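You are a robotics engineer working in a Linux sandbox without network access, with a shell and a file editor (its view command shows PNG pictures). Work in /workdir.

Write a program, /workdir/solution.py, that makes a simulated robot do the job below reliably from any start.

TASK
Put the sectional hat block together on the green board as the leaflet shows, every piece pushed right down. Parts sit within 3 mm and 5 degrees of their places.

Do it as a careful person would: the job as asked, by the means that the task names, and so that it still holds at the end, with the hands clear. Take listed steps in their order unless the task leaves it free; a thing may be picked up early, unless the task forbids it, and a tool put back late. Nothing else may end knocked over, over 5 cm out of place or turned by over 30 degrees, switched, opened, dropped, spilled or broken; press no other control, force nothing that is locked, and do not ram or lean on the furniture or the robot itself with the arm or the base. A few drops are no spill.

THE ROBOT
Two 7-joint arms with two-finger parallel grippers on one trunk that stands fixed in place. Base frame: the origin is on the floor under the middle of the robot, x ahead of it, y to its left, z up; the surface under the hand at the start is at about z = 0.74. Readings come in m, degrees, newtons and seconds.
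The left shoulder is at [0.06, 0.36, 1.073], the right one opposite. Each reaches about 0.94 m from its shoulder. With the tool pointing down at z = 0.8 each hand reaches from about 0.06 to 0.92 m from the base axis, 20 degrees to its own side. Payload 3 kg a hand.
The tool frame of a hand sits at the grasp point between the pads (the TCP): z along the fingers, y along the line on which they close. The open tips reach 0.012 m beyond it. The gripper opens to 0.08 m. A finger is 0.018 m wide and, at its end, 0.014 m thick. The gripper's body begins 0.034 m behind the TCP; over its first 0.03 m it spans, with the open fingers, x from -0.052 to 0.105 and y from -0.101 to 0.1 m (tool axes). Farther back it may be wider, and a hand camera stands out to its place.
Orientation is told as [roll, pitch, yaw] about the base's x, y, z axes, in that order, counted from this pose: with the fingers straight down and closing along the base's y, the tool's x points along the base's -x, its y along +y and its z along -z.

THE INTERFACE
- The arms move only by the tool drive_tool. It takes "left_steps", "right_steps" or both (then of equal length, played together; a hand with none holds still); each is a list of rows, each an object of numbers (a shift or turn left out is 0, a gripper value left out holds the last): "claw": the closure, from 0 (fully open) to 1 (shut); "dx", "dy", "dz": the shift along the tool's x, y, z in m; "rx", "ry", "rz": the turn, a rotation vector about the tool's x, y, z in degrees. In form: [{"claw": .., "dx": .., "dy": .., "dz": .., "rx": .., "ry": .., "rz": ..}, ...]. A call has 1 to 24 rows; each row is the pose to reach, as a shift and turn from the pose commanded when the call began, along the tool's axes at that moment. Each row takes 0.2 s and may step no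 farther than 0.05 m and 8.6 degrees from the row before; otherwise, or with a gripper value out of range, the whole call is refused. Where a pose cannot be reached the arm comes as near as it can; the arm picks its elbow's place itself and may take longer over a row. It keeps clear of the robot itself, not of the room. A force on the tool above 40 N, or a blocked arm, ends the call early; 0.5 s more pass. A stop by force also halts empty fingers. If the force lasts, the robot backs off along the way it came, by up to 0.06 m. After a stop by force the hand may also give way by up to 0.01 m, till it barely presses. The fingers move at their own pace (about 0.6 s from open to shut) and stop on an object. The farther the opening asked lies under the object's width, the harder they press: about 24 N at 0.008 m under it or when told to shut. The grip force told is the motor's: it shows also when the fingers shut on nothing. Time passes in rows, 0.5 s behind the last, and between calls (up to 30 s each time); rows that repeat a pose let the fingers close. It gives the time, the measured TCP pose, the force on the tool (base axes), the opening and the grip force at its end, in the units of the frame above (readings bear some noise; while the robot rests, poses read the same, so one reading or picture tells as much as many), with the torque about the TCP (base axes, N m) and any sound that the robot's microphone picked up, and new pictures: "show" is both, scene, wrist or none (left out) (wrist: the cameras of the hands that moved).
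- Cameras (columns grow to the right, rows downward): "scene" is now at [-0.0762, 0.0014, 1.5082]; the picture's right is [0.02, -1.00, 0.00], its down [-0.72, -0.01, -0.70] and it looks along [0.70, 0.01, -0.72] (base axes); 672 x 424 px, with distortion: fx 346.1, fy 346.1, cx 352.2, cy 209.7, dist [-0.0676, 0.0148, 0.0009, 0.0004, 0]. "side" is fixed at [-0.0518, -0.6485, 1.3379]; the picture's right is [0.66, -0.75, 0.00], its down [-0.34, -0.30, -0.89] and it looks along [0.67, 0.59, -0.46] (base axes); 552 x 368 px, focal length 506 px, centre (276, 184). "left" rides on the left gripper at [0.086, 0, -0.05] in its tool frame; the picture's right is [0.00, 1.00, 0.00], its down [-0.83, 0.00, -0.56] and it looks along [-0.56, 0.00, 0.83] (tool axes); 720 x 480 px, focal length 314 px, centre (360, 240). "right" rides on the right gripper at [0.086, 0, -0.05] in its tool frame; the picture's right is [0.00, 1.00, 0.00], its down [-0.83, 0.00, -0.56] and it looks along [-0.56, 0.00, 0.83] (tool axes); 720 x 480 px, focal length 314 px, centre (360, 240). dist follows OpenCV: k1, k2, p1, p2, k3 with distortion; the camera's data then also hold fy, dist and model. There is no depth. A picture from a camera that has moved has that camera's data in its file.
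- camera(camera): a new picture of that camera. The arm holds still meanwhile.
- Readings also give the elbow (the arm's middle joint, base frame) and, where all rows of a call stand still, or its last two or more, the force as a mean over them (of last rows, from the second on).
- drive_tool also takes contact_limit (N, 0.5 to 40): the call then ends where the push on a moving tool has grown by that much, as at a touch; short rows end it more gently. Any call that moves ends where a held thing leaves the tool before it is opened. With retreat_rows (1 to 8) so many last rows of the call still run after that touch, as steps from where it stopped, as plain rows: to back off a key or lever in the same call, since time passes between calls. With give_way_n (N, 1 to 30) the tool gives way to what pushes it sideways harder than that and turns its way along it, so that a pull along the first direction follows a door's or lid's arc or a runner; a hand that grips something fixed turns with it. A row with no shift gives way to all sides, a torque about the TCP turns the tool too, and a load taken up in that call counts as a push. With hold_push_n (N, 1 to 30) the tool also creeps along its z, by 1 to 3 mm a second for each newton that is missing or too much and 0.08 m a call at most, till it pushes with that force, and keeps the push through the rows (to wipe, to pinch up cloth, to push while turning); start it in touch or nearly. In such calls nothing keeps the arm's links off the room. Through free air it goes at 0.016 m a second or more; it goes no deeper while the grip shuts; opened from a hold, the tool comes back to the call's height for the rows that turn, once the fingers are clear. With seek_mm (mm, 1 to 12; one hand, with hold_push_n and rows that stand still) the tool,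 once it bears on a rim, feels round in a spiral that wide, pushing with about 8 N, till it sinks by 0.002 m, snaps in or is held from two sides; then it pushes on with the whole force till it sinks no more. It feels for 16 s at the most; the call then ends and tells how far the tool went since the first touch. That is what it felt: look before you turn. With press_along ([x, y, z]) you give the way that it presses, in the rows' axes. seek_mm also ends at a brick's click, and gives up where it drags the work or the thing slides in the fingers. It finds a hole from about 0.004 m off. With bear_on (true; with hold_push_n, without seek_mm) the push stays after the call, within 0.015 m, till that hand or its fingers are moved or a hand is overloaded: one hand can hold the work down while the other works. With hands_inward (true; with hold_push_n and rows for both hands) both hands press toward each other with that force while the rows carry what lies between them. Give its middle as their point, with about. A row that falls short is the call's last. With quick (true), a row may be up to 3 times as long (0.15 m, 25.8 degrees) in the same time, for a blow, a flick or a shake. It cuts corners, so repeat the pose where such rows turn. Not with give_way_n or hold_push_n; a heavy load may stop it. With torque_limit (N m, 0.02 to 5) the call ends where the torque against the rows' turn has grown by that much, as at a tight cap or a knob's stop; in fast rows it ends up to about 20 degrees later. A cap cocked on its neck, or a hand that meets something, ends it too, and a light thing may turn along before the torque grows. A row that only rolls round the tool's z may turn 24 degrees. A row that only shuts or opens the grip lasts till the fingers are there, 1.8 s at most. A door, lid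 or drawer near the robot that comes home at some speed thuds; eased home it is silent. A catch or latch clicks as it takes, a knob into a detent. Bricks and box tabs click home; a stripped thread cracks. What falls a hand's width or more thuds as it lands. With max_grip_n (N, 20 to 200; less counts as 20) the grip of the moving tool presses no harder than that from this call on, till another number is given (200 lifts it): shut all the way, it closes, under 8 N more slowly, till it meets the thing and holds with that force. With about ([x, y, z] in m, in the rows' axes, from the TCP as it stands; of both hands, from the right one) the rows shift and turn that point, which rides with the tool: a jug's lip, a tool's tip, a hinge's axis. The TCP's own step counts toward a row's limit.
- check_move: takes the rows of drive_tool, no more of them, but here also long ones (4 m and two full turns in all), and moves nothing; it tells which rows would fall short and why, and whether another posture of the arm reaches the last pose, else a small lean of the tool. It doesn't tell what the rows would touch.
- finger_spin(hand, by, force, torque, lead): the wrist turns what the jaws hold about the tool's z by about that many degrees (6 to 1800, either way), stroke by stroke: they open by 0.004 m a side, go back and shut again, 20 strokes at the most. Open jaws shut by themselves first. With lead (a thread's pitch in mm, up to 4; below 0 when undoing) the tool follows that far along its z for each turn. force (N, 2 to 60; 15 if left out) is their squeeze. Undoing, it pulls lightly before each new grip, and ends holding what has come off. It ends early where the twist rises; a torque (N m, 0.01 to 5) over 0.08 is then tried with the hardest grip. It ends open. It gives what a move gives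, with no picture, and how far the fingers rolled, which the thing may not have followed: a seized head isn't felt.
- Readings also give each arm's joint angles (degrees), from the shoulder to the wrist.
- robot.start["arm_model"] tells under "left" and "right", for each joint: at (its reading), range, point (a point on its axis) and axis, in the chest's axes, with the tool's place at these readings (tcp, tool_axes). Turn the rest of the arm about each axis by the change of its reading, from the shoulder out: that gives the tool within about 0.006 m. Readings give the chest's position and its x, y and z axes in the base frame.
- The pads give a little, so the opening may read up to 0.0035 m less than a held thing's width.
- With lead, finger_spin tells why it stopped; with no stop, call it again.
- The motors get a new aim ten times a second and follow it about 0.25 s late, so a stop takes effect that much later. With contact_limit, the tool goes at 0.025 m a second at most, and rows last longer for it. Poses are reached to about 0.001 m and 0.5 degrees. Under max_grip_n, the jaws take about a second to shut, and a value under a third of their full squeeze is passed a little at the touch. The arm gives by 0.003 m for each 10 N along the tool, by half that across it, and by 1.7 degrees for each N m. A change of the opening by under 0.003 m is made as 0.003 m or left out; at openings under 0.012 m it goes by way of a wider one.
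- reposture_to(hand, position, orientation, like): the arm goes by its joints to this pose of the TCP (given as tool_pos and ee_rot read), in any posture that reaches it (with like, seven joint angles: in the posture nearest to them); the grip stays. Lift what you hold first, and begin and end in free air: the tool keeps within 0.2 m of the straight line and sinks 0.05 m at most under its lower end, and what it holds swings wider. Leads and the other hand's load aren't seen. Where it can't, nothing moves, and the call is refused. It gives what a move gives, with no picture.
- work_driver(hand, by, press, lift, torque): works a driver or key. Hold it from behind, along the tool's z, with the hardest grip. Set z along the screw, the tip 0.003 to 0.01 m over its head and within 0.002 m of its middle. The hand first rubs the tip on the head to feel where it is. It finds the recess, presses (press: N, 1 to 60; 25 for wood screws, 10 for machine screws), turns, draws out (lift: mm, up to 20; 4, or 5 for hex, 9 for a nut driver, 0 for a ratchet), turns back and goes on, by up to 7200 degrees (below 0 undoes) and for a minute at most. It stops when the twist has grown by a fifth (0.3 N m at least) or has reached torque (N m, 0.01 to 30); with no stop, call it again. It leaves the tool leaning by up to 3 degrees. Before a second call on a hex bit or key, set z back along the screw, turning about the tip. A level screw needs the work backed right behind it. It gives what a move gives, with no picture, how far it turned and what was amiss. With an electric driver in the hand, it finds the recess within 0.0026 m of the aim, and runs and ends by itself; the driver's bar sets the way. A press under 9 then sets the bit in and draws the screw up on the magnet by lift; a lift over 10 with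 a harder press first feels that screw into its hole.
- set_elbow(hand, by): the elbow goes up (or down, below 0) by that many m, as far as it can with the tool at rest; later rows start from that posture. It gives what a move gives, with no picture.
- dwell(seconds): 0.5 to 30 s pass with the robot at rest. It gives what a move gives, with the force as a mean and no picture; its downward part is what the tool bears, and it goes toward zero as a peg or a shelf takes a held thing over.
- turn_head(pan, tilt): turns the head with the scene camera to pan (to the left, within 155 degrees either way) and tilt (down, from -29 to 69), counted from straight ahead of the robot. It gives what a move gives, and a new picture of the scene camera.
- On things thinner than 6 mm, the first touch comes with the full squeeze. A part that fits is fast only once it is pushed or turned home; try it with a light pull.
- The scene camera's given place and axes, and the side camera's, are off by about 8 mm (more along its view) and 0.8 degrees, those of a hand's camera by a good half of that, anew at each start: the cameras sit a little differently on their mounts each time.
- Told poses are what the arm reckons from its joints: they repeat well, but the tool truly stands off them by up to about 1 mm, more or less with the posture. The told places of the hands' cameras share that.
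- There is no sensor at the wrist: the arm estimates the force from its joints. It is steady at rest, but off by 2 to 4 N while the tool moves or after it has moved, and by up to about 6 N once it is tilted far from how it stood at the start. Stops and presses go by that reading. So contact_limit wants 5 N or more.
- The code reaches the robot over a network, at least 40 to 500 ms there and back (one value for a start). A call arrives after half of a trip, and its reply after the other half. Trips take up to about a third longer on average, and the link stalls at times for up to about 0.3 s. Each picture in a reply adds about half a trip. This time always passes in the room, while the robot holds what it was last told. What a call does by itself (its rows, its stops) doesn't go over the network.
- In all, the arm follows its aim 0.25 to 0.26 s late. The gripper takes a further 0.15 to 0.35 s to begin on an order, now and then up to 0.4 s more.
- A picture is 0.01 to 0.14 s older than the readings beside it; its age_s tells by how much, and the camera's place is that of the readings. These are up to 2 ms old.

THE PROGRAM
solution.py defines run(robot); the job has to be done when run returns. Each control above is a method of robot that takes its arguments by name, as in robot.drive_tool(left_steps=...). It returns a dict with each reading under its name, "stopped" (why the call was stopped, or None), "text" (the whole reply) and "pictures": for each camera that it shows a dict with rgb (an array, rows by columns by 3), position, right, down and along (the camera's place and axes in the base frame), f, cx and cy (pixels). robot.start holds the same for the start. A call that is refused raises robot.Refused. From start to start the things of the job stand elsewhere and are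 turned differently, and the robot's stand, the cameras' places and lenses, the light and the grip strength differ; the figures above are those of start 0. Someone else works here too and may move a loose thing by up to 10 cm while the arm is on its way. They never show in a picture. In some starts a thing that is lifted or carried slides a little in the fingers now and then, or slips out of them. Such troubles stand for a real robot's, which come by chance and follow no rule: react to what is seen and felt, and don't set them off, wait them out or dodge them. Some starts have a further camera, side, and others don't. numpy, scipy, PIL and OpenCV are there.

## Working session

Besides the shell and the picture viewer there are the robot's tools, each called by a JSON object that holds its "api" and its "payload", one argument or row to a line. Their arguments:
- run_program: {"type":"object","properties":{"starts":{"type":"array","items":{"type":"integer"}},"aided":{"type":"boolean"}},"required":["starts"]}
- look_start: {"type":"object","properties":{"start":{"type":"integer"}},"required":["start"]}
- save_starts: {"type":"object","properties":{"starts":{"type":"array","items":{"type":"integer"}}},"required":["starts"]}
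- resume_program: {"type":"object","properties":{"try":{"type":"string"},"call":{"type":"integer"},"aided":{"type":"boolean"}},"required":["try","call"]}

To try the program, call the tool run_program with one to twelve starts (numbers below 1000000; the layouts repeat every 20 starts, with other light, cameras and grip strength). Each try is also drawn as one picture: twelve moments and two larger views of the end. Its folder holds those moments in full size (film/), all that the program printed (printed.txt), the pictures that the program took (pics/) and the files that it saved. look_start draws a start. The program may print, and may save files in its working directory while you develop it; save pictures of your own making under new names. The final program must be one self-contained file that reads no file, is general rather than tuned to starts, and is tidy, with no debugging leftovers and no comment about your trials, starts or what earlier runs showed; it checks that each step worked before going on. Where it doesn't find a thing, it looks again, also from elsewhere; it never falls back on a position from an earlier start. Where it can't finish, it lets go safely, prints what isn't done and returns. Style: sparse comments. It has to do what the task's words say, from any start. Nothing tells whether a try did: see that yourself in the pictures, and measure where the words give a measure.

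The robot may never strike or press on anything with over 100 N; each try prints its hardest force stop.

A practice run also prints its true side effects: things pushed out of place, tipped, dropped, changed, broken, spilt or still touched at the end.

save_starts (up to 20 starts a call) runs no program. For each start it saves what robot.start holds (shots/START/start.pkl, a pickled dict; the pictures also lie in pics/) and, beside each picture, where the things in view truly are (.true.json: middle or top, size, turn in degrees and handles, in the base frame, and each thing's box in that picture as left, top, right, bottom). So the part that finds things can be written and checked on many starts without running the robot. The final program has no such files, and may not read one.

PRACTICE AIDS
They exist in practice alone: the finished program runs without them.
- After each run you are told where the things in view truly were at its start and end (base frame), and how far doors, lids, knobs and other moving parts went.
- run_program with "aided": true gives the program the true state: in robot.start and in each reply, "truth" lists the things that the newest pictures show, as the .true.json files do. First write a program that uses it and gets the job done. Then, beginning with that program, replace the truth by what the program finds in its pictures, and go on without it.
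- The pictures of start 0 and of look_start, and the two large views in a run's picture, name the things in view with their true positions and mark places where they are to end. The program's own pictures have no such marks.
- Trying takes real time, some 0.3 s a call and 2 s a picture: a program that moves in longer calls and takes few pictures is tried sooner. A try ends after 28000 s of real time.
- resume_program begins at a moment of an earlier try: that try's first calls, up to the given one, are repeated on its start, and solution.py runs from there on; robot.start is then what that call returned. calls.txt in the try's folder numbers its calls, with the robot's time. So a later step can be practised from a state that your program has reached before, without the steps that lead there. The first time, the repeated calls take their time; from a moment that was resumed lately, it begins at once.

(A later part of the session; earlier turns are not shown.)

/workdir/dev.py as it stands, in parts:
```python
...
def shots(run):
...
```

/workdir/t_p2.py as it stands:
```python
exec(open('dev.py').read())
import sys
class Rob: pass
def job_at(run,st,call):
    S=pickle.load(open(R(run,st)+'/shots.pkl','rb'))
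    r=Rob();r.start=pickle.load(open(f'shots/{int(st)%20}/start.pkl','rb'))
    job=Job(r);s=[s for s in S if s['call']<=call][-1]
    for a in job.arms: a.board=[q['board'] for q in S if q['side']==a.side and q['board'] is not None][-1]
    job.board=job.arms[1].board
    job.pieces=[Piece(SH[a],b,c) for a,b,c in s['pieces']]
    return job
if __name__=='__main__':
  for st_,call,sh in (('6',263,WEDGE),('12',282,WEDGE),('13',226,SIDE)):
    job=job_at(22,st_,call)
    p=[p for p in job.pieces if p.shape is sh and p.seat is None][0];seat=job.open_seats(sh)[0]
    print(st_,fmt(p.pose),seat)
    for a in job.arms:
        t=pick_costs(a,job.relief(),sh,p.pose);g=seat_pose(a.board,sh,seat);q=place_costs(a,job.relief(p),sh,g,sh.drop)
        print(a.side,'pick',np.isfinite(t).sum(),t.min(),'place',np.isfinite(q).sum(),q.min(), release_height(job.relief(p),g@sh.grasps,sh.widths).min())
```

{"api": "run_program", "payload": {
  "starts": [110,111,112,113,114,115,116,117,118,119]
}}

```text
start 110: the program ran to its end; ended at 2081 s after 807 calls; force stops 5, the hardest at 40 N; side effects: none; picture: runs/032_start110/film.png
truly, at the start (base frame, m): long brim piece middle [0.648, 0.064, 0.752], turned 1.0 degrees; short brim piece middle [0.64, 0.15, 0.752], turned 90.0 degrees; crown end piece middle [0.533, -0.335, 0.777], turned -80.0 degrees; crown side piece middle [0.719, -0.349, 0.777], turned -103.0 degrees; sizing slip middle [0.502, -0.526, 0.782], turned -68.0 degrees; long brim piece middle [0.609, 0.243, 0.752], turned 2.0 degrees; short brim piece middle [0.586, 0.334, 0.752], turned -88.0 degrees; crown end piece middle [0.629, -0.427, 0.777], turned -86.0 degrees; crown side piece middle [0.68, -0.507, 0.777], turned -69.0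 degrees; sizing slip middle [0.515, -0.559, 0.782], turned -68.0 degrees; crown wedge middle [0.716, -0.596, 0.777], turned 87.0 degrees; slip holder middle [0.509, -0.542, 0.751], turned -68.0 degrees
truly, at the end (base frame, m): long brim piece middle [0.557, -0.13, 0.77], turned 90.0 degrees; short brim piece middle [0.643, -0.227, 0.77], turned -90.0 degrees; crown end piece middle [0.642, -0.188, 0.795], turned -90.0 degrees; crown side piece middle [0.689, -0.13, 0.795], turned -90.0 degrees; sizing slip middle [0.385, -0.206, 0.743], turned 9.0 degrees; long brim piece middle [0.727, -0.13, 0.77], turned -90.0 degrees; short brim piece middle [0.642, -0.033, 0.77], turned 90.0 degrees; crown end piece middle [0.642, -0.07, 0.795], turned 90.0 degrees; crown side piece middle [0.595, -0.13, 0.795], turned 90.0 degrees; sizing slip middle [0.515, -0.559, 0.782], turned -68.0 degrees; crown wedge middle [0.643, -0.131, 0.795], turned 90.0 degrees; slip holder middle [0.509, -0.542, 0.751], turned -68.0 degrees; red felt flower middle [0.555, 0.515, 0.746], turned -90.0 degrees; yellow felt flower middle [0.555, 0.43, 0.746], turned -67.0 degrees; pink felt flower middle [0.64, 0.515, 0.746], turned -44.0 degrees; blue felt flower middle [0.64, 0.43, 0.746], turned -21.0 degrees
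Looking again: the sizing slip did not go down.
Looking again: no hand can get at the sizing slip.
Looking again: no hand can get at the sizing slip.
Looking again: no hand can get at the sizing slip.
Looking again: no hand can get at the sizing slip.
Looking again: no hand can get at the sizing slip.
Looking again: no hand can get at the sizing slip.
Looking again: no hand can get at the sizing slip.
Looking again: no hand can get at the sizing slip.
Looking again: no hand can get at the sizing slip.
Looking again: no hand can get at the sizing slip.
Looking again: no hand can get at the sizing slip.
Stopped: no hand can get at the sizing slip.
Not in place: sizing slip, sizing slip.

start 111: the program ran to its end; ended at 960 s after 498 calls; force stops 0; side effects: none; picture: runs/032_start111/film.png
truly, at the start (base frame, m): long brim piece middle [0.69, 0.17, 0.752], turned 0.0 degrees; short brim piece middle [0.69, 0.25, 0.752], turned 90.0 degrees; crown end piece middle [0.642, -0.232, 0.777], turned -86.0 degrees; crown side piece middle [0.777, -0.264, 0.777], turned -93.0 degrees; sizing slip middle [0.621, -0.417, 0.782], turned -82.0 degrees; long brim piece middle [0.69, 0.33, 0.752], turned 0.0 degrees; short brim piece middle [0.631, 0.414, 0.752], turned 91.0 degrees; crown end piece middle [0.497, -0.335, 0.777], turned 86.0 degrees; crown side piece middle [0.708, -0.338, 0.777], turned -155.0 degrees; sizing slip middle [0.626, -0.453, 0.782], turned -82.0 degrees; crown wedge middle [0.655, -0.522, 0.777], turned 146.0 degrees; slip holder middle [0.624, -0.435, 0.751], turned -82.0 degrees; leaflet middle [0.926, -0.32, 0.873], turned 90.0 degrees
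truly, at the end (base frame, m): long brim piece middle [0.606, -0.03, 0.77], turned 90.0 degrees; short brim piece middle [0.692, 0.067, 0.77], turned 90.0 degrees; crown end piece middle [0.692, -0.09, 0.795], turned -90.0 degrees; crown side piece middle [0.645, -0.031, 0.795], turned 90.0 degrees; sizing slip middle [0.693, -0.005, 0.795], turned 90.0 degrees; long brim piece middle [0.778, -0.03, 0.77], turned -90.0 degrees; short brim piece middle [0.692, -0.128, 0.77], turned -90.0 degrees; crown end piece middle [0.692, 0.029, 0.795], turned 90.0 degrees; crown side piece middle [0.739, -0.031, 0.795], turned -90.0 degrees; sizing slip middle [0.69, -0.057, 0.795], turned -90.0 degrees; crown wedge middle [0.692, -0.031, 0.795], turned 90.0 degrees; yellow felt flower middle [0.605, 0.53, 0.746], turned -67.0 degrees; slip holder middle [0.624, -0.435, 0.751], turned -82.0 degrees; red felt flower middle [0.605, 0.615, 0.746], turned -90.0 degrees; blue felt flower middle [0.69, 0.53, 0.746], turned -21.0 degrees
Looking again: the sizing slip slipped out of the fingers.
The hat block is together.

start 112: the program ran to its end; ended at 2085 s after 578 calls; force stops 0; side effects: none; picture: runs/032_start112/film.png
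truly, at the start (base frame, m): long brim piece middle [0.727, 0.216, 0.752], turned 0.0 degrees; short brim piece middle [0.69, 0.3, 0.752], turned 90.0 degrees; crown end piece middle [0.616, -0.178, 0.777], turned -98.0 degrees; crown side piece middle [0.766, -0.197, 0.777], turned -120.0 degrees; sizing slip middle [0.622, -0.356, 0.782], turned -73.0 degrees; long brim piece middle [0.675, 0.386, 0.752], turned -4.0 degrees; short brim piece middle [0.731, 0.49, 0.752], turned 94.0 degrees; crown end piece middle [0.587, -0.281, 0.777], turned -92.0 degrees; crown side piece middle [0.759, -0.332, 0.777], turned -64.0 degrees; sizing slip middle [0.632, -0.391, 0.782], turned -73.0 degrees; crown wedge middle [0.774, -0.417, 0.777], turned 118.0 degrees; slip holder middle [0.627, -0.373, 0.751], turned -73.0 degrees; leaflet middle [0.941, 0.228, 0.873], turned -87.0 degrees
truly, at the end (base frame, m): long brim piece middle [0.607, 0.02, 0.77], turned 90.0 degrees; short brim piece middle [0.692, 0.117, 0.77], turned 90.0 degrees; crown end piece middle [0.692, 0.079, 0.795], turned 90.0 degrees; crown side piece middle [0.766, -0.197, 0.777], turned -120.0 degrees; sizing slip middle [0.622, -0.356, 0.782], turned -73.0 degrees; long brim piece middle [0.777, 0.02, 0.77], turned -90.0 degrees; short brim piece middle [0.692, -0.078, 0.77], turned -90.0 degrees; crown end piece middle [0.587, -0.281, 0.777], turned -92.0 degrees; crown side piece middle [0.759, -0.332, 0.777], turned -64.0 degrees; sizing slip middle [0.632, -0.391, 0.782], turned -73.0 degrees; crown wedge middle [0.774, -0.417, 0.777], turned 118.0 degrees; yellow felt flower middle [0.605, 0.58, 0.746], turned -67.0 degrees; slip holder middle [0.627, -0.373, 0.751], turned -73.0 degrees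; red felt flower middle [0.605, 0.665, 0.746], turned -90.0 degrees; blue felt flower middle [0.69, 0.58, 0.746], turned -21.0 degrees
truly, parts that move: iron heat dial turns from 0 (shut) to 270 (open) degrees: 0 at the start, 0 to 0 on the way, 0 at the end
Looking again: a crown end piece is nowhere to be seen.
Looking again: a crown end piece is nowhere to be seen.
Stopped: a crown end piece is nowhere to be seen.
Not in place: crown end piece, crown side piece, crown side piece, crown wedge, sizing slip, sizing slip.

start 113: the program ran to its end; ended at 758 s after 383 calls; force stops 0; side effects: none; picture: runs/032_start113/film.png
truly, at the start (base frame, m): long brim piece middle [0.647, 0.214, 0.752], turned 4.0 degrees; short brim piece middle [0.69, 0.3, 0.752], turned 90.0 degrees; crown end piece middle [0.61, -0.18, 0.777], turned -89.0 degrees; crown side piece middle [0.771, -0.182, 0.777], turned -59.0 degrees; sizing slip middle [0.66, -0.376, 0.782], turned -117.0 degrees; long brim piece middle [0.69, 0.38, 0.752], turned 0.0 degrees; short brim piece middle [0.651, 0.478, 0.752], turned 81.0 degrees; crown end piece middle [0.625, -0.263, 0.777], turned 85.0 degrees; crown side piece middle [0.782, -0.423, 0.777], turned -15.0 degrees; sizing slip middle [0.644, -0.408, 0.782], turned -117.0 degrees; crown wedge middle [0.775, -0.275, 0.777], turned 26.0 degrees; slip holder middle [0.652, -0.392, 0.751], turned -117.0 degrees; leaflet middle [0.936, 0.214, 0.873], turned -88.0 degrees; gilt press button middle [0.77, 0.555, 0.747], turned -90.0 degrees; leaflet middle [0.926, -0.27, 0.873], turned 90.0 degrees; blue felt flower middle [0.69, 0.58, 0.746], turned -21.0 degrees
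truly, at the end (base frame, m): long brim piece middle [0.606, 0.02, 0.77], turned 90.0 degrees; short brim piece middle [0.692, 0.117, 0.77], turned 90.0 degrees; crown end piece middle [0.692, 0.079, 0.795], turned 90.0 degrees; crown side piece middle [0.645, 0.02, 0.795], turned 90.0 degrees; sizing slip middle [0.694, 0.047, 0.795], turned 90.0 degrees; long brim piece middle [0.778, 0.02, 0.77], turned -90.0 degrees; short brim piece middle [0.693, -0.077, 0.77], turned -90.0 degrees; crown end piece middle [0.691, -0.039, 0.795], turned -90.0 degrees; crown side piece middle [0.739, 0.02, 0.795], turned -90.0 degrees; sizing slip middle [0.69, -0.006, 0.795], turned -90.0 degrees; crown wedge middle [0.691, 0.02, 0.795], turned 90.0 degrees; yellow felt flower middle [0.605, 0.58, 0.746], turned -67.0 degrees; slip holder middle [0.652, -0.392, 0.751], turned -117.0 degrees; red felt flower middle [0.605, 0.665, 0.746], turned -90.0 degrees; blue felt flower middle [0.69, 0.58, 0.746], turned -21.0 degrees
truly, parts that move: iron heat dial turns from 0 (shut) to 270 (open) degrees: 0 at the start, 0 to 0 on the way, 0 at the end
The hat block is together.

start 114: the program ran to its end; ended at 946 s after 485 calls; force stops 1, the hardest at 40 N; side effects: none; picture: runs/032_start114/film.png
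truly, at the start (base frame, m): long brim piece middle [0.571, 0.11, 0.752], turned 0.0 degrees; short brim piece middle [0.59, 0.2, 0.752], turned 90.0 degrees; crown end piece middle [0.537, -0.292, 0.777], turned -98.0 degrees; crown side piece middle [0.662, -0.263, 0.777], turned -88.0 degrees; sizing slip middle [0.435, -0.483, 0.782], turned -102.0 degrees; long brim piece middle [0.59, 0.28, 0.752], turned 0.0 degrees; short brim piece middle [0.553, 0.38, 0.752], turned -83.0 degrees; crown end piece middle [0.52, -0.401, 0.777], turned -91.0 degrees; crown side piece middle [0.588, -0.473, 0.777], turned -92.0 degrees; sizing slip middle [0.428, -0.518, 0.782], turned -102.0 degrees; crown wedge middle [0.643, -0.396, 0.777], turned 36.0 degrees; leaflet middle [0.847, 0.079, 0.873], turned -91.0 degrees; slip holder middle [0.431, -0.501, 0.751], turned -102.0 degrees; gilt press button middle [0.67, 0.455, 0.747], turned -90.0 degrees
truly, at the end (base frame, m): long brim piece middle [0.506, -0.08, 0.77], turned 90.0 degrees; short brim piece middle [0.592, -0.178, 0.77], turned -90.0 degrees; crown end piece middle [0.592, -0.14, 0.795], turned -90.0 degrees; crown side piece middle [0.639, -0.081, 0.795], turned -90.0 degrees; sizing slip middle [0.594, -0.054, 0.795], turned 90.0 degrees; long brim piece middle [0.678, -0.08, 0.77], turned -90.0 degrees; short brim piece middle [0.592, 0.017, 0.77], turned 90.0 degrees; crown end piece middle [0.592, -0.021, 0.795], turned 90.0 degrees; crown side piece middle [0.545, -0.081, 0.795], turned 90.0 degrees; sizing slip middle [0.59, -0.108, 0.795], turned -90.0 degrees; crown wedge middle [0.592, -0.082, 0.795], turned -90.0 degrees; slip holder middle [0.431, -0.501, 0.751], turned -102.0 degrees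; yellow felt flower middle [0.505, 0.48, 0.746], turned -67.0 degrees; red felt flower middle [0.505, 0.565, 0.746], turned -90.0 degrees; blue felt flower middle [0.59, 0.48, 0.746], turned -21.0 degrees; pink felt flower middle [0.59, 0.565, 0.746], turned -44.0 degrees
Looking again: a sizing slip is not in its place.
The hat block is together.

start 115: the program ran to its end; ended at 980 s after 469 calls; force stops 0; side effects: none; picture: runs/032_start115/film.png
truly, at the start (base frame, m): long brim piece middle [0.733, 0.213, 0.752], turned -2.0 degrees; short brim piece middle [0.74, 0.3, 0.752], turned 90.0 degrees; crown end piece middle [0.639, -0.178, 0.777], turned -111.0 degrees; crown side piece middle [0.789, -0.177, 0.777], turned -71.0 degrees; sizing slip middle [0.715, -0.402, 0.782], turned -67.0 degrees; long brim piece middle [0.74, 0.38, 0.752], turned 0.0 degrees; short brim piece middle [0.637, 0.478, 0.752], turned 81.0 degrees; crown end piece middle [0.64, -0.287, 0.777], turned -91.0 degrees; crown side piece middle [0.825, -0.355, 0.777], turned -90.0 degrees; sizing slip middle [0.729, -0.435, 0.782], turned -67.0 degrees; crown wedge middle [0.757, -0.287, 0.777], turned -73.0 degrees; slip holder middle [0.722, -0.418, 0.751], turned -67.0 degrees; leaflet middle [0.991, 0.217, 0.873], turned -93.0 degrees
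truly, at the end (base frame, m): long brim piece middle [0.656, 0.02, 0.77], turned 90.0 degrees; short brim piece middle [0.742, -0.077, 0.77], turned -90.0 degrees; crown end piece middle [0.742, 0.079, 0.795], turned 90.0 degrees; crown side piece middle [0.695, 0.02, 0.795], turned 90.0 degrees; sizing slip middle [0.74, 0.046, 0.795], turned 90.0 degrees; long brim piece middle [0.828, 0.02, 0.77], turned -90.0 degrees; short brim piece middle [0.743, 0.117, 0.77], turned 90.0 degrees; crown end piece middle [0.742, -0.04, 0.795], turned -90.0 degrees; crown side piece middle [0.789, 0.02, 0.795], turned -90.0 degrees; sizing slip middle [0.74, -0.007, 0.795], turned -90.0 degrees; crown wedge middle [0.742, 0.02, 0.795], turned 90.0 degrees; yellow felt flower middle [0.655, 0.58, 0.746], turned -67.0 degrees
truly, parts that move: iron heat dial turns from 0 (shut) to 270 (open) degrees: 0 at the start, 0 to 0 on the way, 0 at the end
Looking again: the long brim piece is no longer in its place.
Looking again: the short brim piece did not go down.
The hat block is together.

start 116: the program ran to its end; ended at 807 s after 390 calls; force stops 2, the hardest at 40 N; side effects: none; picture: runs/032_start116/film.png
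truly, at the start (base frame, m): long brim piece middle [0.604, 0.111, 0.752], turned 1.0 degrees; short brim piece middle [0.59, 0.2, 0.752], turned 90.0 degrees; crown end piece middle [0.491, -0.292, 0.777], turned -97.0 degrees; crown side piece middle [0.672, -0.328, 0.777], turned -110.0 degrees; sizing slip middle [0.461, -0.442, 0.782], turned -88.0 degrees; long brim piece middle [0.594, 0.296, 0.752], turned 3.0 degrees; short brim piece middle [0.63, 0.389, 0.752], turned 87.0 degrees; crown end piece middle [0.522, -0.382, 0.777], turned -90.0 degrees; crown side piece middle [0.607, -0.496, 0.777], turned -110.0 degrees; sizing slip middle [0.462, -0.478, 0.782], turned -88.0 degrees; crown wedge middle [0.433, -0.553, 0.777], turned 3.0 degrees; slip holder middle [0.462, -0.46, 0.751], turned -88.0 degrees
truly, at the end (base frame, m): long brim piece middle [0.506, -0.08, 0.77], turned 90.0 degrees; short brim piece middle [0.592, -0.177, 0.77], turned -90.0 degrees; crown end piece middle [0.592, -0.139, 0.795], turned -90.0 degrees; crown side piece middle [0.639, -0.081, 0.795], turned -90.0 degrees; sizing slip middle [0.59, -0.053, 0.795], turned 90.0 degrees; long brim piece middle [0.678, -0.08, 0.77], turned -90.0 degrees; short brim piece middle [0.592, 0.017, 0.77], turned 90.0 degrees; crown end piece middle [0.591, -0.021, 0.795], turned 90.0 degrees; crown side piece middle [0.545, -0.081, 0.795], turned 90.0 degrees; sizing slip middle [0.59, -0.107, 0.795], turned -90.0 degrees; crown wedge middle [0.592, -0.081, 0.795], turned -90.0 degrees; slip holder middle [0.462, -0.46, 0.751], turned -88.0 degrees; yellow felt flower middle [0.505, 0.48, 0.746], turned -67.0 degrees; red felt flower middle [0.505, 0.565, 0.746], turned -90.0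 degrees; blue felt flower middle [0.59, 0.48, 0.746], turned -21.0 degrees; pink felt flower middle [0.59, 0.565, 0.746], turned -44.0 degrees
The hat block is together.

start 117: the program ran to its end; ended at 980 s after 500 calls; force stops 0; side effects: none; picture: runs/032_start117/film.png
truly, at the start (base frame, m): long brim piece middle [0.686, 0.167, 0.752], turned 2.0 degrees; short brim piece middle [0.69, 0.25, 0.752], turned 90.0 degrees; crown end piece middle [0.597, -0.239, 0.777], turned -99.0 degrees; crown side piece middle [0.724, -0.246, 0.777], turned -73.0 degrees; sizing slip middle [0.64, -0.412, 0.782], turned -90.0 degrees; long brim piece middle [0.69, 0.33, 0.752], turned 0.0 degrees; short brim piece middle [0.668, 0.425, 0.752], turned 81.0 degrees; crown end piece middle [0.624, -0.337, 0.777], turned -99.0 degrees; crown side piece middle [0.768, -0.398, 0.777], turned -87.0 degrees; sizing slip middle [0.64, -0.448, 0.782], turned -90.0 degrees; crown wedge middle [0.505, -0.486, 0.777], turned 72.0 degrees; slip holder middle [0.64, -0.43, 0.751], turned -90.0 degrees; leaflet middle [0.925, 0.193, 0.873], turned -86.0 degrees
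truly, at the end (base frame, m): long brim piece middle [0.778, -0.03, 0.77], turned -90.0 degrees; short brim piece middle [0.692, -0.127, 0.77], turned -90.0 degrees; crown end piece middle [0.693, -0.089, 0.795], turned -90.0 degrees; crown side piece middle [0.645, -0.03, 0.795], turned 90.0 degrees; sizing slip middle [0.694, -0.004, 0.795], turned 90.0 degrees; long brim piece middle [0.606, -0.03, 0.77], turned 90.0 degrees; short brim piece middle [0.692, 0.067, 0.77], turned 90.0 degrees; crown end piece middle [0.692, 0.029, 0.795], turned 90.0 degrees; crown side piece middle [0.739, -0.03, 0.795], turned -90.0 degrees; sizing slip middle [0.691, -0.056, 0.795], turned -90.0 degrees; crown wedge middle [0.692, -0.03, 0.795], turned 90.0 degrees; yellow felt flower middle [0.605, 0.53, 0.746], turned -67.0 degrees; slip holder middle [0.64, -0.43, 0.751], turned -90.0 degrees; red felt flower middle [0.605, 0.615, 0.746], turned -90.0 degrees; blue felt flower middle [0.69, 0.53, 0.746], turned -21.0 degrees
Looking again: the sizing slip did not go down.
The hat block is together.

start 118: the program ran to its end; ended at 669 s after 355 calls; force stops 0; side effects: none; picture: runs/032_start118/film.png
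truly, at the start (base frame, m): long brim piece middle [0.612, 0.213, 0.752], turned -1.0 degrees; short brim piece middle [0.64, 0.3, 0.752], turned 90.0 degrees; crown end piece middle [0.567, -0.187, 0.777], turned -77.0 degrees; crown side piece middle [0.704, -0.228, 0.777], turned -68.0 degrees; sizing slip middle [0.527, -0.394, 0.782], turned -62.0 degrees; long brim piece middle [0.568, 0.397, 0.752], turned 1.0 degrees; short brim piece middle [0.602, 0.485, 0.752], turned 90.0 degrees; crown end piece middle [0.578, -0.296, 0.777], turned -85.0 degrees; crown side piece middle [0.716, -0.331, 0.777], turned -177.0 degrees; sizing slip middle [0.544, -0.426, 0.782], turned -62.0 degrees; crown wedge middle [0.714, -0.442, 0.777], turned -118.0 degrees; slip holder middle [0.536, -0.41, 0.751], turned -62.0 degrees; leaflet middle [0.887, 0.214, 0.873], turned -87.0 degrees; leaflet middle [0.876, -0.27, 0.873], turned 90.0 degrees
truly, at the end (base frame, m): long brim piece middle [0.556, 0.02, 0.77], turned 90.0 degrees; short brim piece middle [0.642, -0.076, 0.77], turned -90.0 degrees; crown end piece middle [0.642, -0.039, 0.795], turned -90.0 degrees; crown side piece middle [0.595, 0.019, 0.795], turned 90.0 degrees; sizing slip middle [0.64, -0.007, 0.795], turned -90.0 degrees; long brim piece middle [0.728, 0.02, 0.77], turned -90.0 degrees; short brim piece middle [0.642, 0.117, 0.77], turned 90.0 degrees; crown end piece middle [0.642, 0.08, 0.795], turned 90.0 degrees; crown side piece middle [0.689, 0.019, 0.795], turned -90.0 degrees; sizing slip middle [0.642, 0.046, 0.795], turned 90.0 degrees; crown wedge middle [0.642, 0.02, 0.795], turned -90.0 degrees; slip holder middle [0.536, -0.41, 0.751], turned -62.0 degrees; yellow felt flower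 middle [0.555, 0.58, 0.746], turned -67.0 degrees; red felt flower middle [0.555, 0.665, 0.746], turned -90.0 degrees; blue felt flower middle [0.64, 0.58, 0.746], turned -21.0 degrees
truly, parts that move: iron heat dial turns from 0 (shut) to 270 (open) degrees: 0 at the start, 0 to 0 on the way, 0 at the end
The hat block is together.

start 119: the program ran to its end; ended at 839 s after 413 calls; force stops 0; side effects: none; picture: runs/032_start119/film.png
truly, at the start (base frame, m): long brim piece middle [0.698, 0.112, 0.752], turned -1.0 degrees; short brim piece middle [0.69, 0.2, 0.752], turned 90.0 degrees; crown end piece middle [0.52, -0.275, 0.777], turned -103.0 degrees; crown side piece middle [0.694, -0.338, 0.777], turned -96.0 degrees; sizing slip middle [0.615, -0.468, 0.782], turned -82.0 degrees; long brim piece middle [0.69, 0.28, 0.752], turned 0.0 degrees; short brim piece middle [0.592, 0.382, 0.752], turned 103.0 degrees; crown end piece middle [0.571, -0.384, 0.777], turned -100.0 degrees; crown side piece middle [0.664, -0.577, 0.777], turned -76.0 degrees; sizing slip middle [0.62, -0.504, 0.782], turned -82.0 degrees; crown wedge middle [0.792, -0.326, 0.777], turned 93.0 degrees; slip holder middle [0.618, -0.486, 0.751], turned -82.0 degrees
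truly, at the end (base frame, m): long brim piece middle [0.606, -0.08, 0.77], turned 90.0 degrees; short brim piece middle [0.691, -0.177, 0.77], turned -90.0 degrees; crown end piece middle [0.692, -0.139, 0.795], turned -90.0 degrees; crown side piece middle [0.739, -0.081, 0.795], turned -90.0 degrees; sizing slip middle [0.694, -0.055, 0.795], turned 90.0 degrees; long brim piece middle [0.778, -0.08, 0.77], turned -90.0 degrees; short brim piece middle [0.692, 0.017, 0.77], turned 90.0 degrees; crown end piece middle [0.693, -0.021, 0.795], turned 90.0 degrees; crown side piece middle [0.645, -0.081, 0.795], turned 90.0 degrees; sizing slip middle [0.69, -0.107, 0.795], turned -90.0 degrees; crown wedge middle [0.692, -0.081, 0.795], turned 90.0 degrees; yellow felt flower middle [0.605, 0.48, 0.746], turned -67.0 degrees; slip holder middle [0.618, -0.486, 0.751], turned -82.0 degrees; red felt flower middle [0.605, 0.565, 0.746], turned -90.0 degrees; blue felt flower middle [0.69, 0.48, 0.746], turned -21.0 degrees; pink felt flower middle [0.69, 0.565, 0.746], turned -44.0 degrees
Looking again: the short brim piece is no longer in its place.
The hat block is together.
```

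```bash
cd /workdir; echo "--- 112"; grep -E "found|hint|forget|TROUBLE|scene|left \[|right \[|cpu" runs/032_start112/log.txt | cut -c1-150 | head -40; echo "--- 110"; awk '/== sizing slip/{t=1} t' runs/032_start110/log.txt | cut -c1-190 | head -60
```

```text
--- 112
[5] scene 0.66 (684.0 28.0 758.0) yaw 2.0 tilt 0.0 0.0
[14] left [-3.9, 1.3, -3.0, 0.0, 0.0, 0.0] (692.1 19.7 757.8) yaw -0.1 tilt 0.0 0.0 0.56 1.0
[26]   found long brim piece (674.5 386.0 739.9) yaw 85.8 tilt 0.0 -0.0 0.84 none
[26]   found long brim piece (726.4 216.3 739.9) yaw 90.1 tilt 0.0 0.0 0.84 none
[26]   found short brim piece (690.0 299.4 739.9) yaw 89.9 tilt 0.0 0.0 0.76 none
[26]   found short brim piece (731.7 489.9 739.7) yaw 93.7 tilt 0.0 -0.0 0.68 none
[36] right [1.9, -1.3, -7.6, 0.3, -0.1, -0.1] (692.0 21.1 758.0) yaw 0.0 tilt 0.0 0.0 0.57 1.0
[48]   found crown end piece (615.5 -176.6 740.4) yaw -98.3 tilt 0.0 -0.0 0.47 none
[48]   found sizing slip (632.3 -389.1 745.0) yaw -73.0 tilt 0.0 0.0 0.67 none
[48]   found sizing slip (621.4 -355.2 745.1) yaw -73.2 tilt -0.0 -0.0 0.58 none
[48]   found crown wedge (774.1 -415.7 739.9) yaw 28.3 tilt 0.0 -0.0 0.63 none
[89]   hint crown end piece (587.1 -279.9 739.8) yaw -92.0 tilt 0.0 -0.0 0.54
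[124]   found crown side piece (764.9 -196.6 739.8) yaw -30.4 tilt -0.0 0.0 0.65 none
[306] TROUBLE a crown end piece is nowhere to be seen 
[317]   forget crown side piece (764.9 -196.6 739.8) yaw -30.4 tilt -0.0 0.0
[400]   hint crown end piece (701.4 13.7 740.0) yaw -89.2 tilt -0.0 0.0 0.35
[400]   hint crown side piece (677.7 26.8 740.1) yaw 176.9 tilt -0.0 0.0 0.36
[400]   hint crown side piece (677.7 26.8 740.1) yaw 176.9 tilt -0.0 0.0 0.36
[463] TROUBLE a crown end piece is nowhere to be seen 
[577] TROUBLE a crown end piece is nowhere to be seen 
[578] cpu 1924.445311706 seated 5
--- 110
[324] == sizing slip seat 90 right cost 3.6 G [0, 0, 76] ax 0 tool [22, 0, 0] skew 0  from (502.5 -525.5 745.1) yaw -67.9 tilt -0.0 -0.1
[328]   pre [0.1, -0.8, 0.0, 0.0, 0.0, 0.0] 0.81
[330]   pre [0.0, -0.8, 0.1, 0.0, 0.0, 0.1] 0.84
[335]   shut [0.0, -0.2, -0.2, -0.0, 0.8, -0.0] 0.79 0.005
[342]   held [0.1, 0.1, -0.2, 0.3, -0.1, -0.1] 0.61 [0.3, 0.2, -0.6, 0.4, -0.4, -0.1] 0.7 SLID
[342]   board [0.2, 0.4, 0.0, 0.0, 0.0, -0.0] 0.46
[345]    stop: stopped in row 14 (right hand): the force on the tool changed by as much as was asked; the commanded pose now lies on the row's line, as far along as 
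[345]   down early 12.4 [0.9, -0.9, 74.6, -0.1, -3.6, -0.1] F [-0.4, -0.7, 1.2] open 5.0 t 685
[350]   held [0.1, 0.1, -0.2, 0.0, -0.6, -0.1] 0.69 [0.3, 0.1, -0.9, 0.2, -1.0, -0.1] 0.76 
[350]   board [0.2, 0.4, 0.0, 0.0, 0.0, -0.0] 0.48
[355]   held [0.0, -0.0, 0.2, -0.3, 0.2, -0.1] 0.74 [0.0, -0.0, 0.2, -0.3, 0.2, -0.1] 0.74 
[355]   board [0.4, 0.4, -0.0, 0.0, 0.0, -0.0] 0.47
[358]    stop: stopped in row 14 (right hand): the force on the tool changed by as much as was asked; the commanded pose now lies on the row's line, as far along as 
[358]   down early 12.4 [2.1, -1.0, 75.3, -0.1, -3.9, -0.1] F [-0.7, -0.6, 3.5] open 5.0 t 717
[363]   held [-0.1, 0.0, -0.3, 0.5, -0.7, 0.1] 0.71 [0.0, 0.0, -0.6, 0.6, -0.9, 0.1] 0.72 
[363]   board [0.4, 0.3, -0.0, 0.0, 0.0, 0.0] 0.45
[368]   held [-0.2, -0.0, 0.3, -0.2, 0.5, -0.0] 0.63 [-0.2, -0.0, 0.3, -0.2, 0.5, -0.0] 0.63 
[368]   board [0.2, 0.4, -0.0, 0.0, 0.0, -0.0] 0.46
[371]    stop: stopped in row 13 (right hand): the force on the tool changed by as much as was asked; the commanded pose now lies on the row's line, as far along as 
[371]   down early 12.5 [0.1, -1.2, 74.2, -0.3, -6.8, -0.1] F [0.4, -0.8, 0.3] open 5.0 t 748
[376]   held [0.0, 0.0, -0.3, 0.1, -0.6, 0.0] 0.64 [0.3, 0.0, -0.8, 0.2, -1.1, 0.0] 0.68 
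[376]   board [0.3, 0.2, 0.0, -0.0, 0.0, 0.0] 0.43
[381]   held [0.1, -0.1, 0.5, -0.5, 0.6, 0.0] 0.68 [0.1, -0.1, 0.5, -0.5, 0.6, 0.0] 0.68 
[381]   board [0.0, 0.5, -0.0, 0.0, 0.0, -0.0] 0.47
[384]    stop: stopped in row 12 (right hand): the force on the tool changed by as much as was asked; the commanded pose now lies on the row's line, as far along as 
[384]   down early 12.3 [0.3, -1.1, 74.0, -0.2, -11.6, 0.1] F [-0.7, -1.2, 0.5] open 5.0 t 779
[385] TROUBLE the sizing slip did not go down 
[389]   held [-0.3, -0.0, 0.3, 0.5, -0.6, -0.0] 0.89 [-0.3, -0.0, 0.3, 0.5, -0.6, -0.0] 0.89 
[403]    short: right hand out of reach, approached as far as the arm can: row 1
[404]   found sizing slip (424.6 -288.9 742.6) yaw 29.8 tilt 0.0 90.0 0.74 none
[404] == drag sizing slip left [-0.05   0.087  0.   ] 0.0 from (424.6 -288.9 742.6) yaw 29.8 tilt 0.0 90.0
[409]    stop: stopped in row 13 (left hand): the force on the tool changed by as much as was asked; the commanded pose now lies on the row's line, as far along as t
[409]   touch -5.3 F [-0.4, -0.3, -0.5] open 0.0 t 862
[410]   dragged [49.0, 84.0, 5.3, 0.4, -0.2, 0.0] F [3.6, -6.9, 6.5] open 0.0 t 868
[415]    short: left hand out of reach, approached as far as the arm can: row 1
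[417]    short: right hand out of reach, approached as far as the arm can: row 1
[426]   hint sizing slip (406.5 -350.5 742.3) yaw 48.5 tilt 0.0 90.0 0.59
[439]    short: right hand out of reach, approached as far as the arm can: row 1
[440]   found sizing slip (406.3 -350.5 742.1) yaw 48.8 tilt 0.1 90.0 0.75 none
[440] == drag sizing slip right [0.  0.1 0. ] 0.0 from (406.3 -350.5 742.1) yaw 48.8 tilt 0.1 90.0
[442]    short: right hand out of reach, approached as far as the arm can: row 1
[444]    stop: stopped in row 11 (right hand): the force on the tool changed by as much as was asked; the commanded pose now lies on the row's line, as far along as 
[444]   touch 1.0 F [0.3, -0.6, 2.8] open 0.0 t 975
[445]    stop: stopped in row 5 (right hand): the force on the tool passed its limit at 40 N (the readings are from after the stop); the commanded pose is now the me
[445]   dragged [6.1, 10.1, -1.0, 0.1, -0.1, 0.0] F [1.1, -0.4, 1.3] open 10.0 t 977
[457]   found sizing slip (406.2 -345.6 742.3) yaw 48.4 tilt 0.0 90.0 0.66 none
[457] == drag sizing slip right [-0.016  0.058  0.   ] 0.0 from (406.2 -345.6 742.3) yaw 48.4 tilt 0.0 90.0
[460]    stop: stopped in row 11 (right hand): the force on the tool passed its limit at 40 N (the readings are from after the stop); the commanded pose is now the m
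[460]   touch 0.8 F [0.8, -1.1, 1.4] open 0.1 t 1037
[461]    stop: stopped in row 10 (right hand): the force on the tool passed its limit at 40 N (the readings are from after the stop); the commanded pose is now the m
[461]   dragged [-27.0, 14.8, -0.8, -0.2, 0.2, 0.2] F [-0.8, -0.7, 1.1] open 0.0 t 1040
[473]    short: right hand out of reach, approached as far as the arm can: row 1
[474]   found sizing slip (401.7 -318.9 742.3) yaw 48.8 tilt 0.0 90.0 0.78 none
[474] == drag sizing slip left [0.   0.06 0.  ] 0.0 from (401.7 -318.9 742.3) yaw 48.8 tilt 0.0 90.0
[479]    stop: stopped in row 11 (left hand): the force on the tool changed by as much as was asked; the commanded pose now lies on the row's line, as far along as t
[479]   touch 0.9 F [1.0, 0.5, 0.0] open 0.0 t 1099
[480]   dragged [0.2, 58.9, -0.9, 0.2, -0.1, 0.0] F [0.9, -2.0, 5.5] open 0.0 t 1102
[494]   found sizing slip (403.9 -260.2 742.4) yaw 50.6 tilt -0.0 90.0 0.8 none
[494] == drag sizing slip left [-0.015  0.026  0.   ] 0.0 from (403.9 -260.2 742.4) yaw 50.6 tilt -0.0 90.0
[498]    short: left hand out of reach, approached as far as the arm can: row 1
```

```bash
cd /workdir && cat show.py | head -30; cat t30.py | head -50; python - <<'E'
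import pickle
S=pickle.load(open('runs/032_start112/shots.pkl','rb'))
print([(s['call'],s['tag'][:4],s['side'][0]) for s in S][:50]); print(S[15]['balance'],S[7]['balance'])
E
```

```text
exec(open('/workdir/dev.py').read())
import sys
# show.py RUN START call... (prefix o for overlays, e.g. o120)
S=shots(R(int(sys.argv[1]),sys.argv[2]));ims=[]
for a in sys.argv[3:]:
    for s in S:
        if s['call']==int(a.lstrip('o')):
            v=load_view(0,s);it=[]
            if a[0]=='o':
                if s['load']: it.append((SH[s['load'][0]],v.tool@s['load'][1]))
                else: it+=[(SH[a],b) for a,b,c in s['pieces']]
            ims.append(draw(v,it,1.25 if len(sys.argv)<8 else .85))
            if v.truth and s['load']:
                p=v.tool@s['load'][1];print(a,fmt(p),[(t['centre'],t['yaw'],t['tilt'],t['foot_top_z']) for t in v.truth if t['name']==s['load'][0] and np.linalg.norm(np.array(t['centre'])-p[:3,3])<.1])
mont(ims,'/workdir/tmp/m.png',2 if len(ims)<5 else 3,True,1)
exec(open('t_p2.py').read().split("if __name__")[0])
_a=open("aid.py").read();exec(_a[_a.index("def near_truth"):_a.index("def found")])
# scans: groups of consecutive 'scan' shots with the same target
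def scans(run,st):
    S=shots(R(run,st));out=[];cur=[]
    for s in S:
        if s['tag']=='scan' and (not cur or (len(cur)<5 and cur[-1]['side']==s['side'])): cur.append(s)
        else:
            if len(cur)>=3: out.append((cur,prev_first))
            cur=[s] if s['tag']=='scan' else []
        if len(cur)==1: prev_first=not(S[S.index(s)-1]['tag']=='scan')
    if len(cur)>=3: out.append((cur,prev_first))
    return out
def setup(run,st,g):
    job=job_at(run,st,g[-1]['call']);views=[load_view(0,s) for s in g]
    A=[np.eye(3)-np.outer(d,d) for d in [v.pose[:3,:3]@unit(np.array([0,np.tan(np.radians(12)),1])) for v in views]]
    mid=np.linalg.solve(sum(A),sum(a@v.pose[:3,3] for a,v in zip(A,views)))
    job.slots=[p.pose for p in job.loose(SLIP) if p.stands()]
    return job,views,mid[:2]
if __name__=='__main__' and sys.argv[0]=='t30.py':
  for a in sys.argv[1:]:
    run,_,st=a.partition(':')
    for d in sorted(glob.glob('runs/%03d_start%s'%(int(run),st or '*'))):
        st=d.split('start')[1]
        if not glob.glob(d+'/shots.pkl'): continue
        n=0
        for g,first in scans(int(run),st):
            if not first: continue
            n+=1
            if n>6: break
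            job,views,mid=setup(int(run),st,g);t=time.time()
            print(run,st,g[0]['call'],[s.name[:10] for s in job.missing()],end=' ')
            before=len(job.pieces);job.found=lambda piece,support,views:print('|',fmt(piece.pose),round(support,2),terr(near_truth(views,piece.shape,piece.pose),piece.shape,piece.pose),end=' ')
            job.detect(views,mid,.2,True,.42);print('t%.0f'%(time.time()-t),'MISSING' if job.missing() else '',flush=True)
[(7, 'meas', 'l'), (9, 'meas', 'l'), (11, 'meas', 'l'), (14, 'meas', 'l'), (16, 'surv', 'l'), (18, 'surv', 'l'), (20, 'surv', 'l'), (22, 'surv', 'l'), (24, 'surv', 'l'), (26, 'surv', 'l'), (29, 'meas', 'r'), (31, 'meas', 'r'), (33, 'meas', 'r'), (36, 'meas', 'r'), (38, 'surv', 'r'), (40, 'surv', 'r'), (42, 'surv', 'r'), (44, 'surv', 'r'), (46, 'surv', 'r'), (48, 'surv', 'r'), (51, 'scan', 'r'), (53, 'scan', 'r'), (55, 'scan', 'r'), (57, 'scan', 'r'), (59, 'scan', 'r'), (61, 'scan', 'r'), (63, 'scan', 'r'), (65, 'scan', 'r'), (67, 'scan', 'r'), (69, 'scan', 'r'), (71, 'scan', 'r'), (73, 'scan', 'r'), (75, 'scan', 'r'), (77, 'scan', 'r'), (79, 'scan', 'r'), (81, 'scan', 'r'), (83, 'scan', 'r'), (85, 'scan', 'r'), (87, 'scan', 'r'), (89, 'scan', 'r'), (91, 'scan', 'r'), (93, 'scan', 'r'), (95, 'scan', 'r'), (97, 'scan', 'r'), (99, 'scan', 'r'), (102, 'scan', 'r'), (104, 'scan', 'r'), (106, 'scan', 'r'), (108, 'scan', 'r'), (110, 'scan', 'r')]
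[1.0823944  1.         0.85500145] [1.        1.        0.8724152]
```

```bash
cd /workdir && python show.py 32 112 38 42 44 48 83 93
```

```text
(no output)
```

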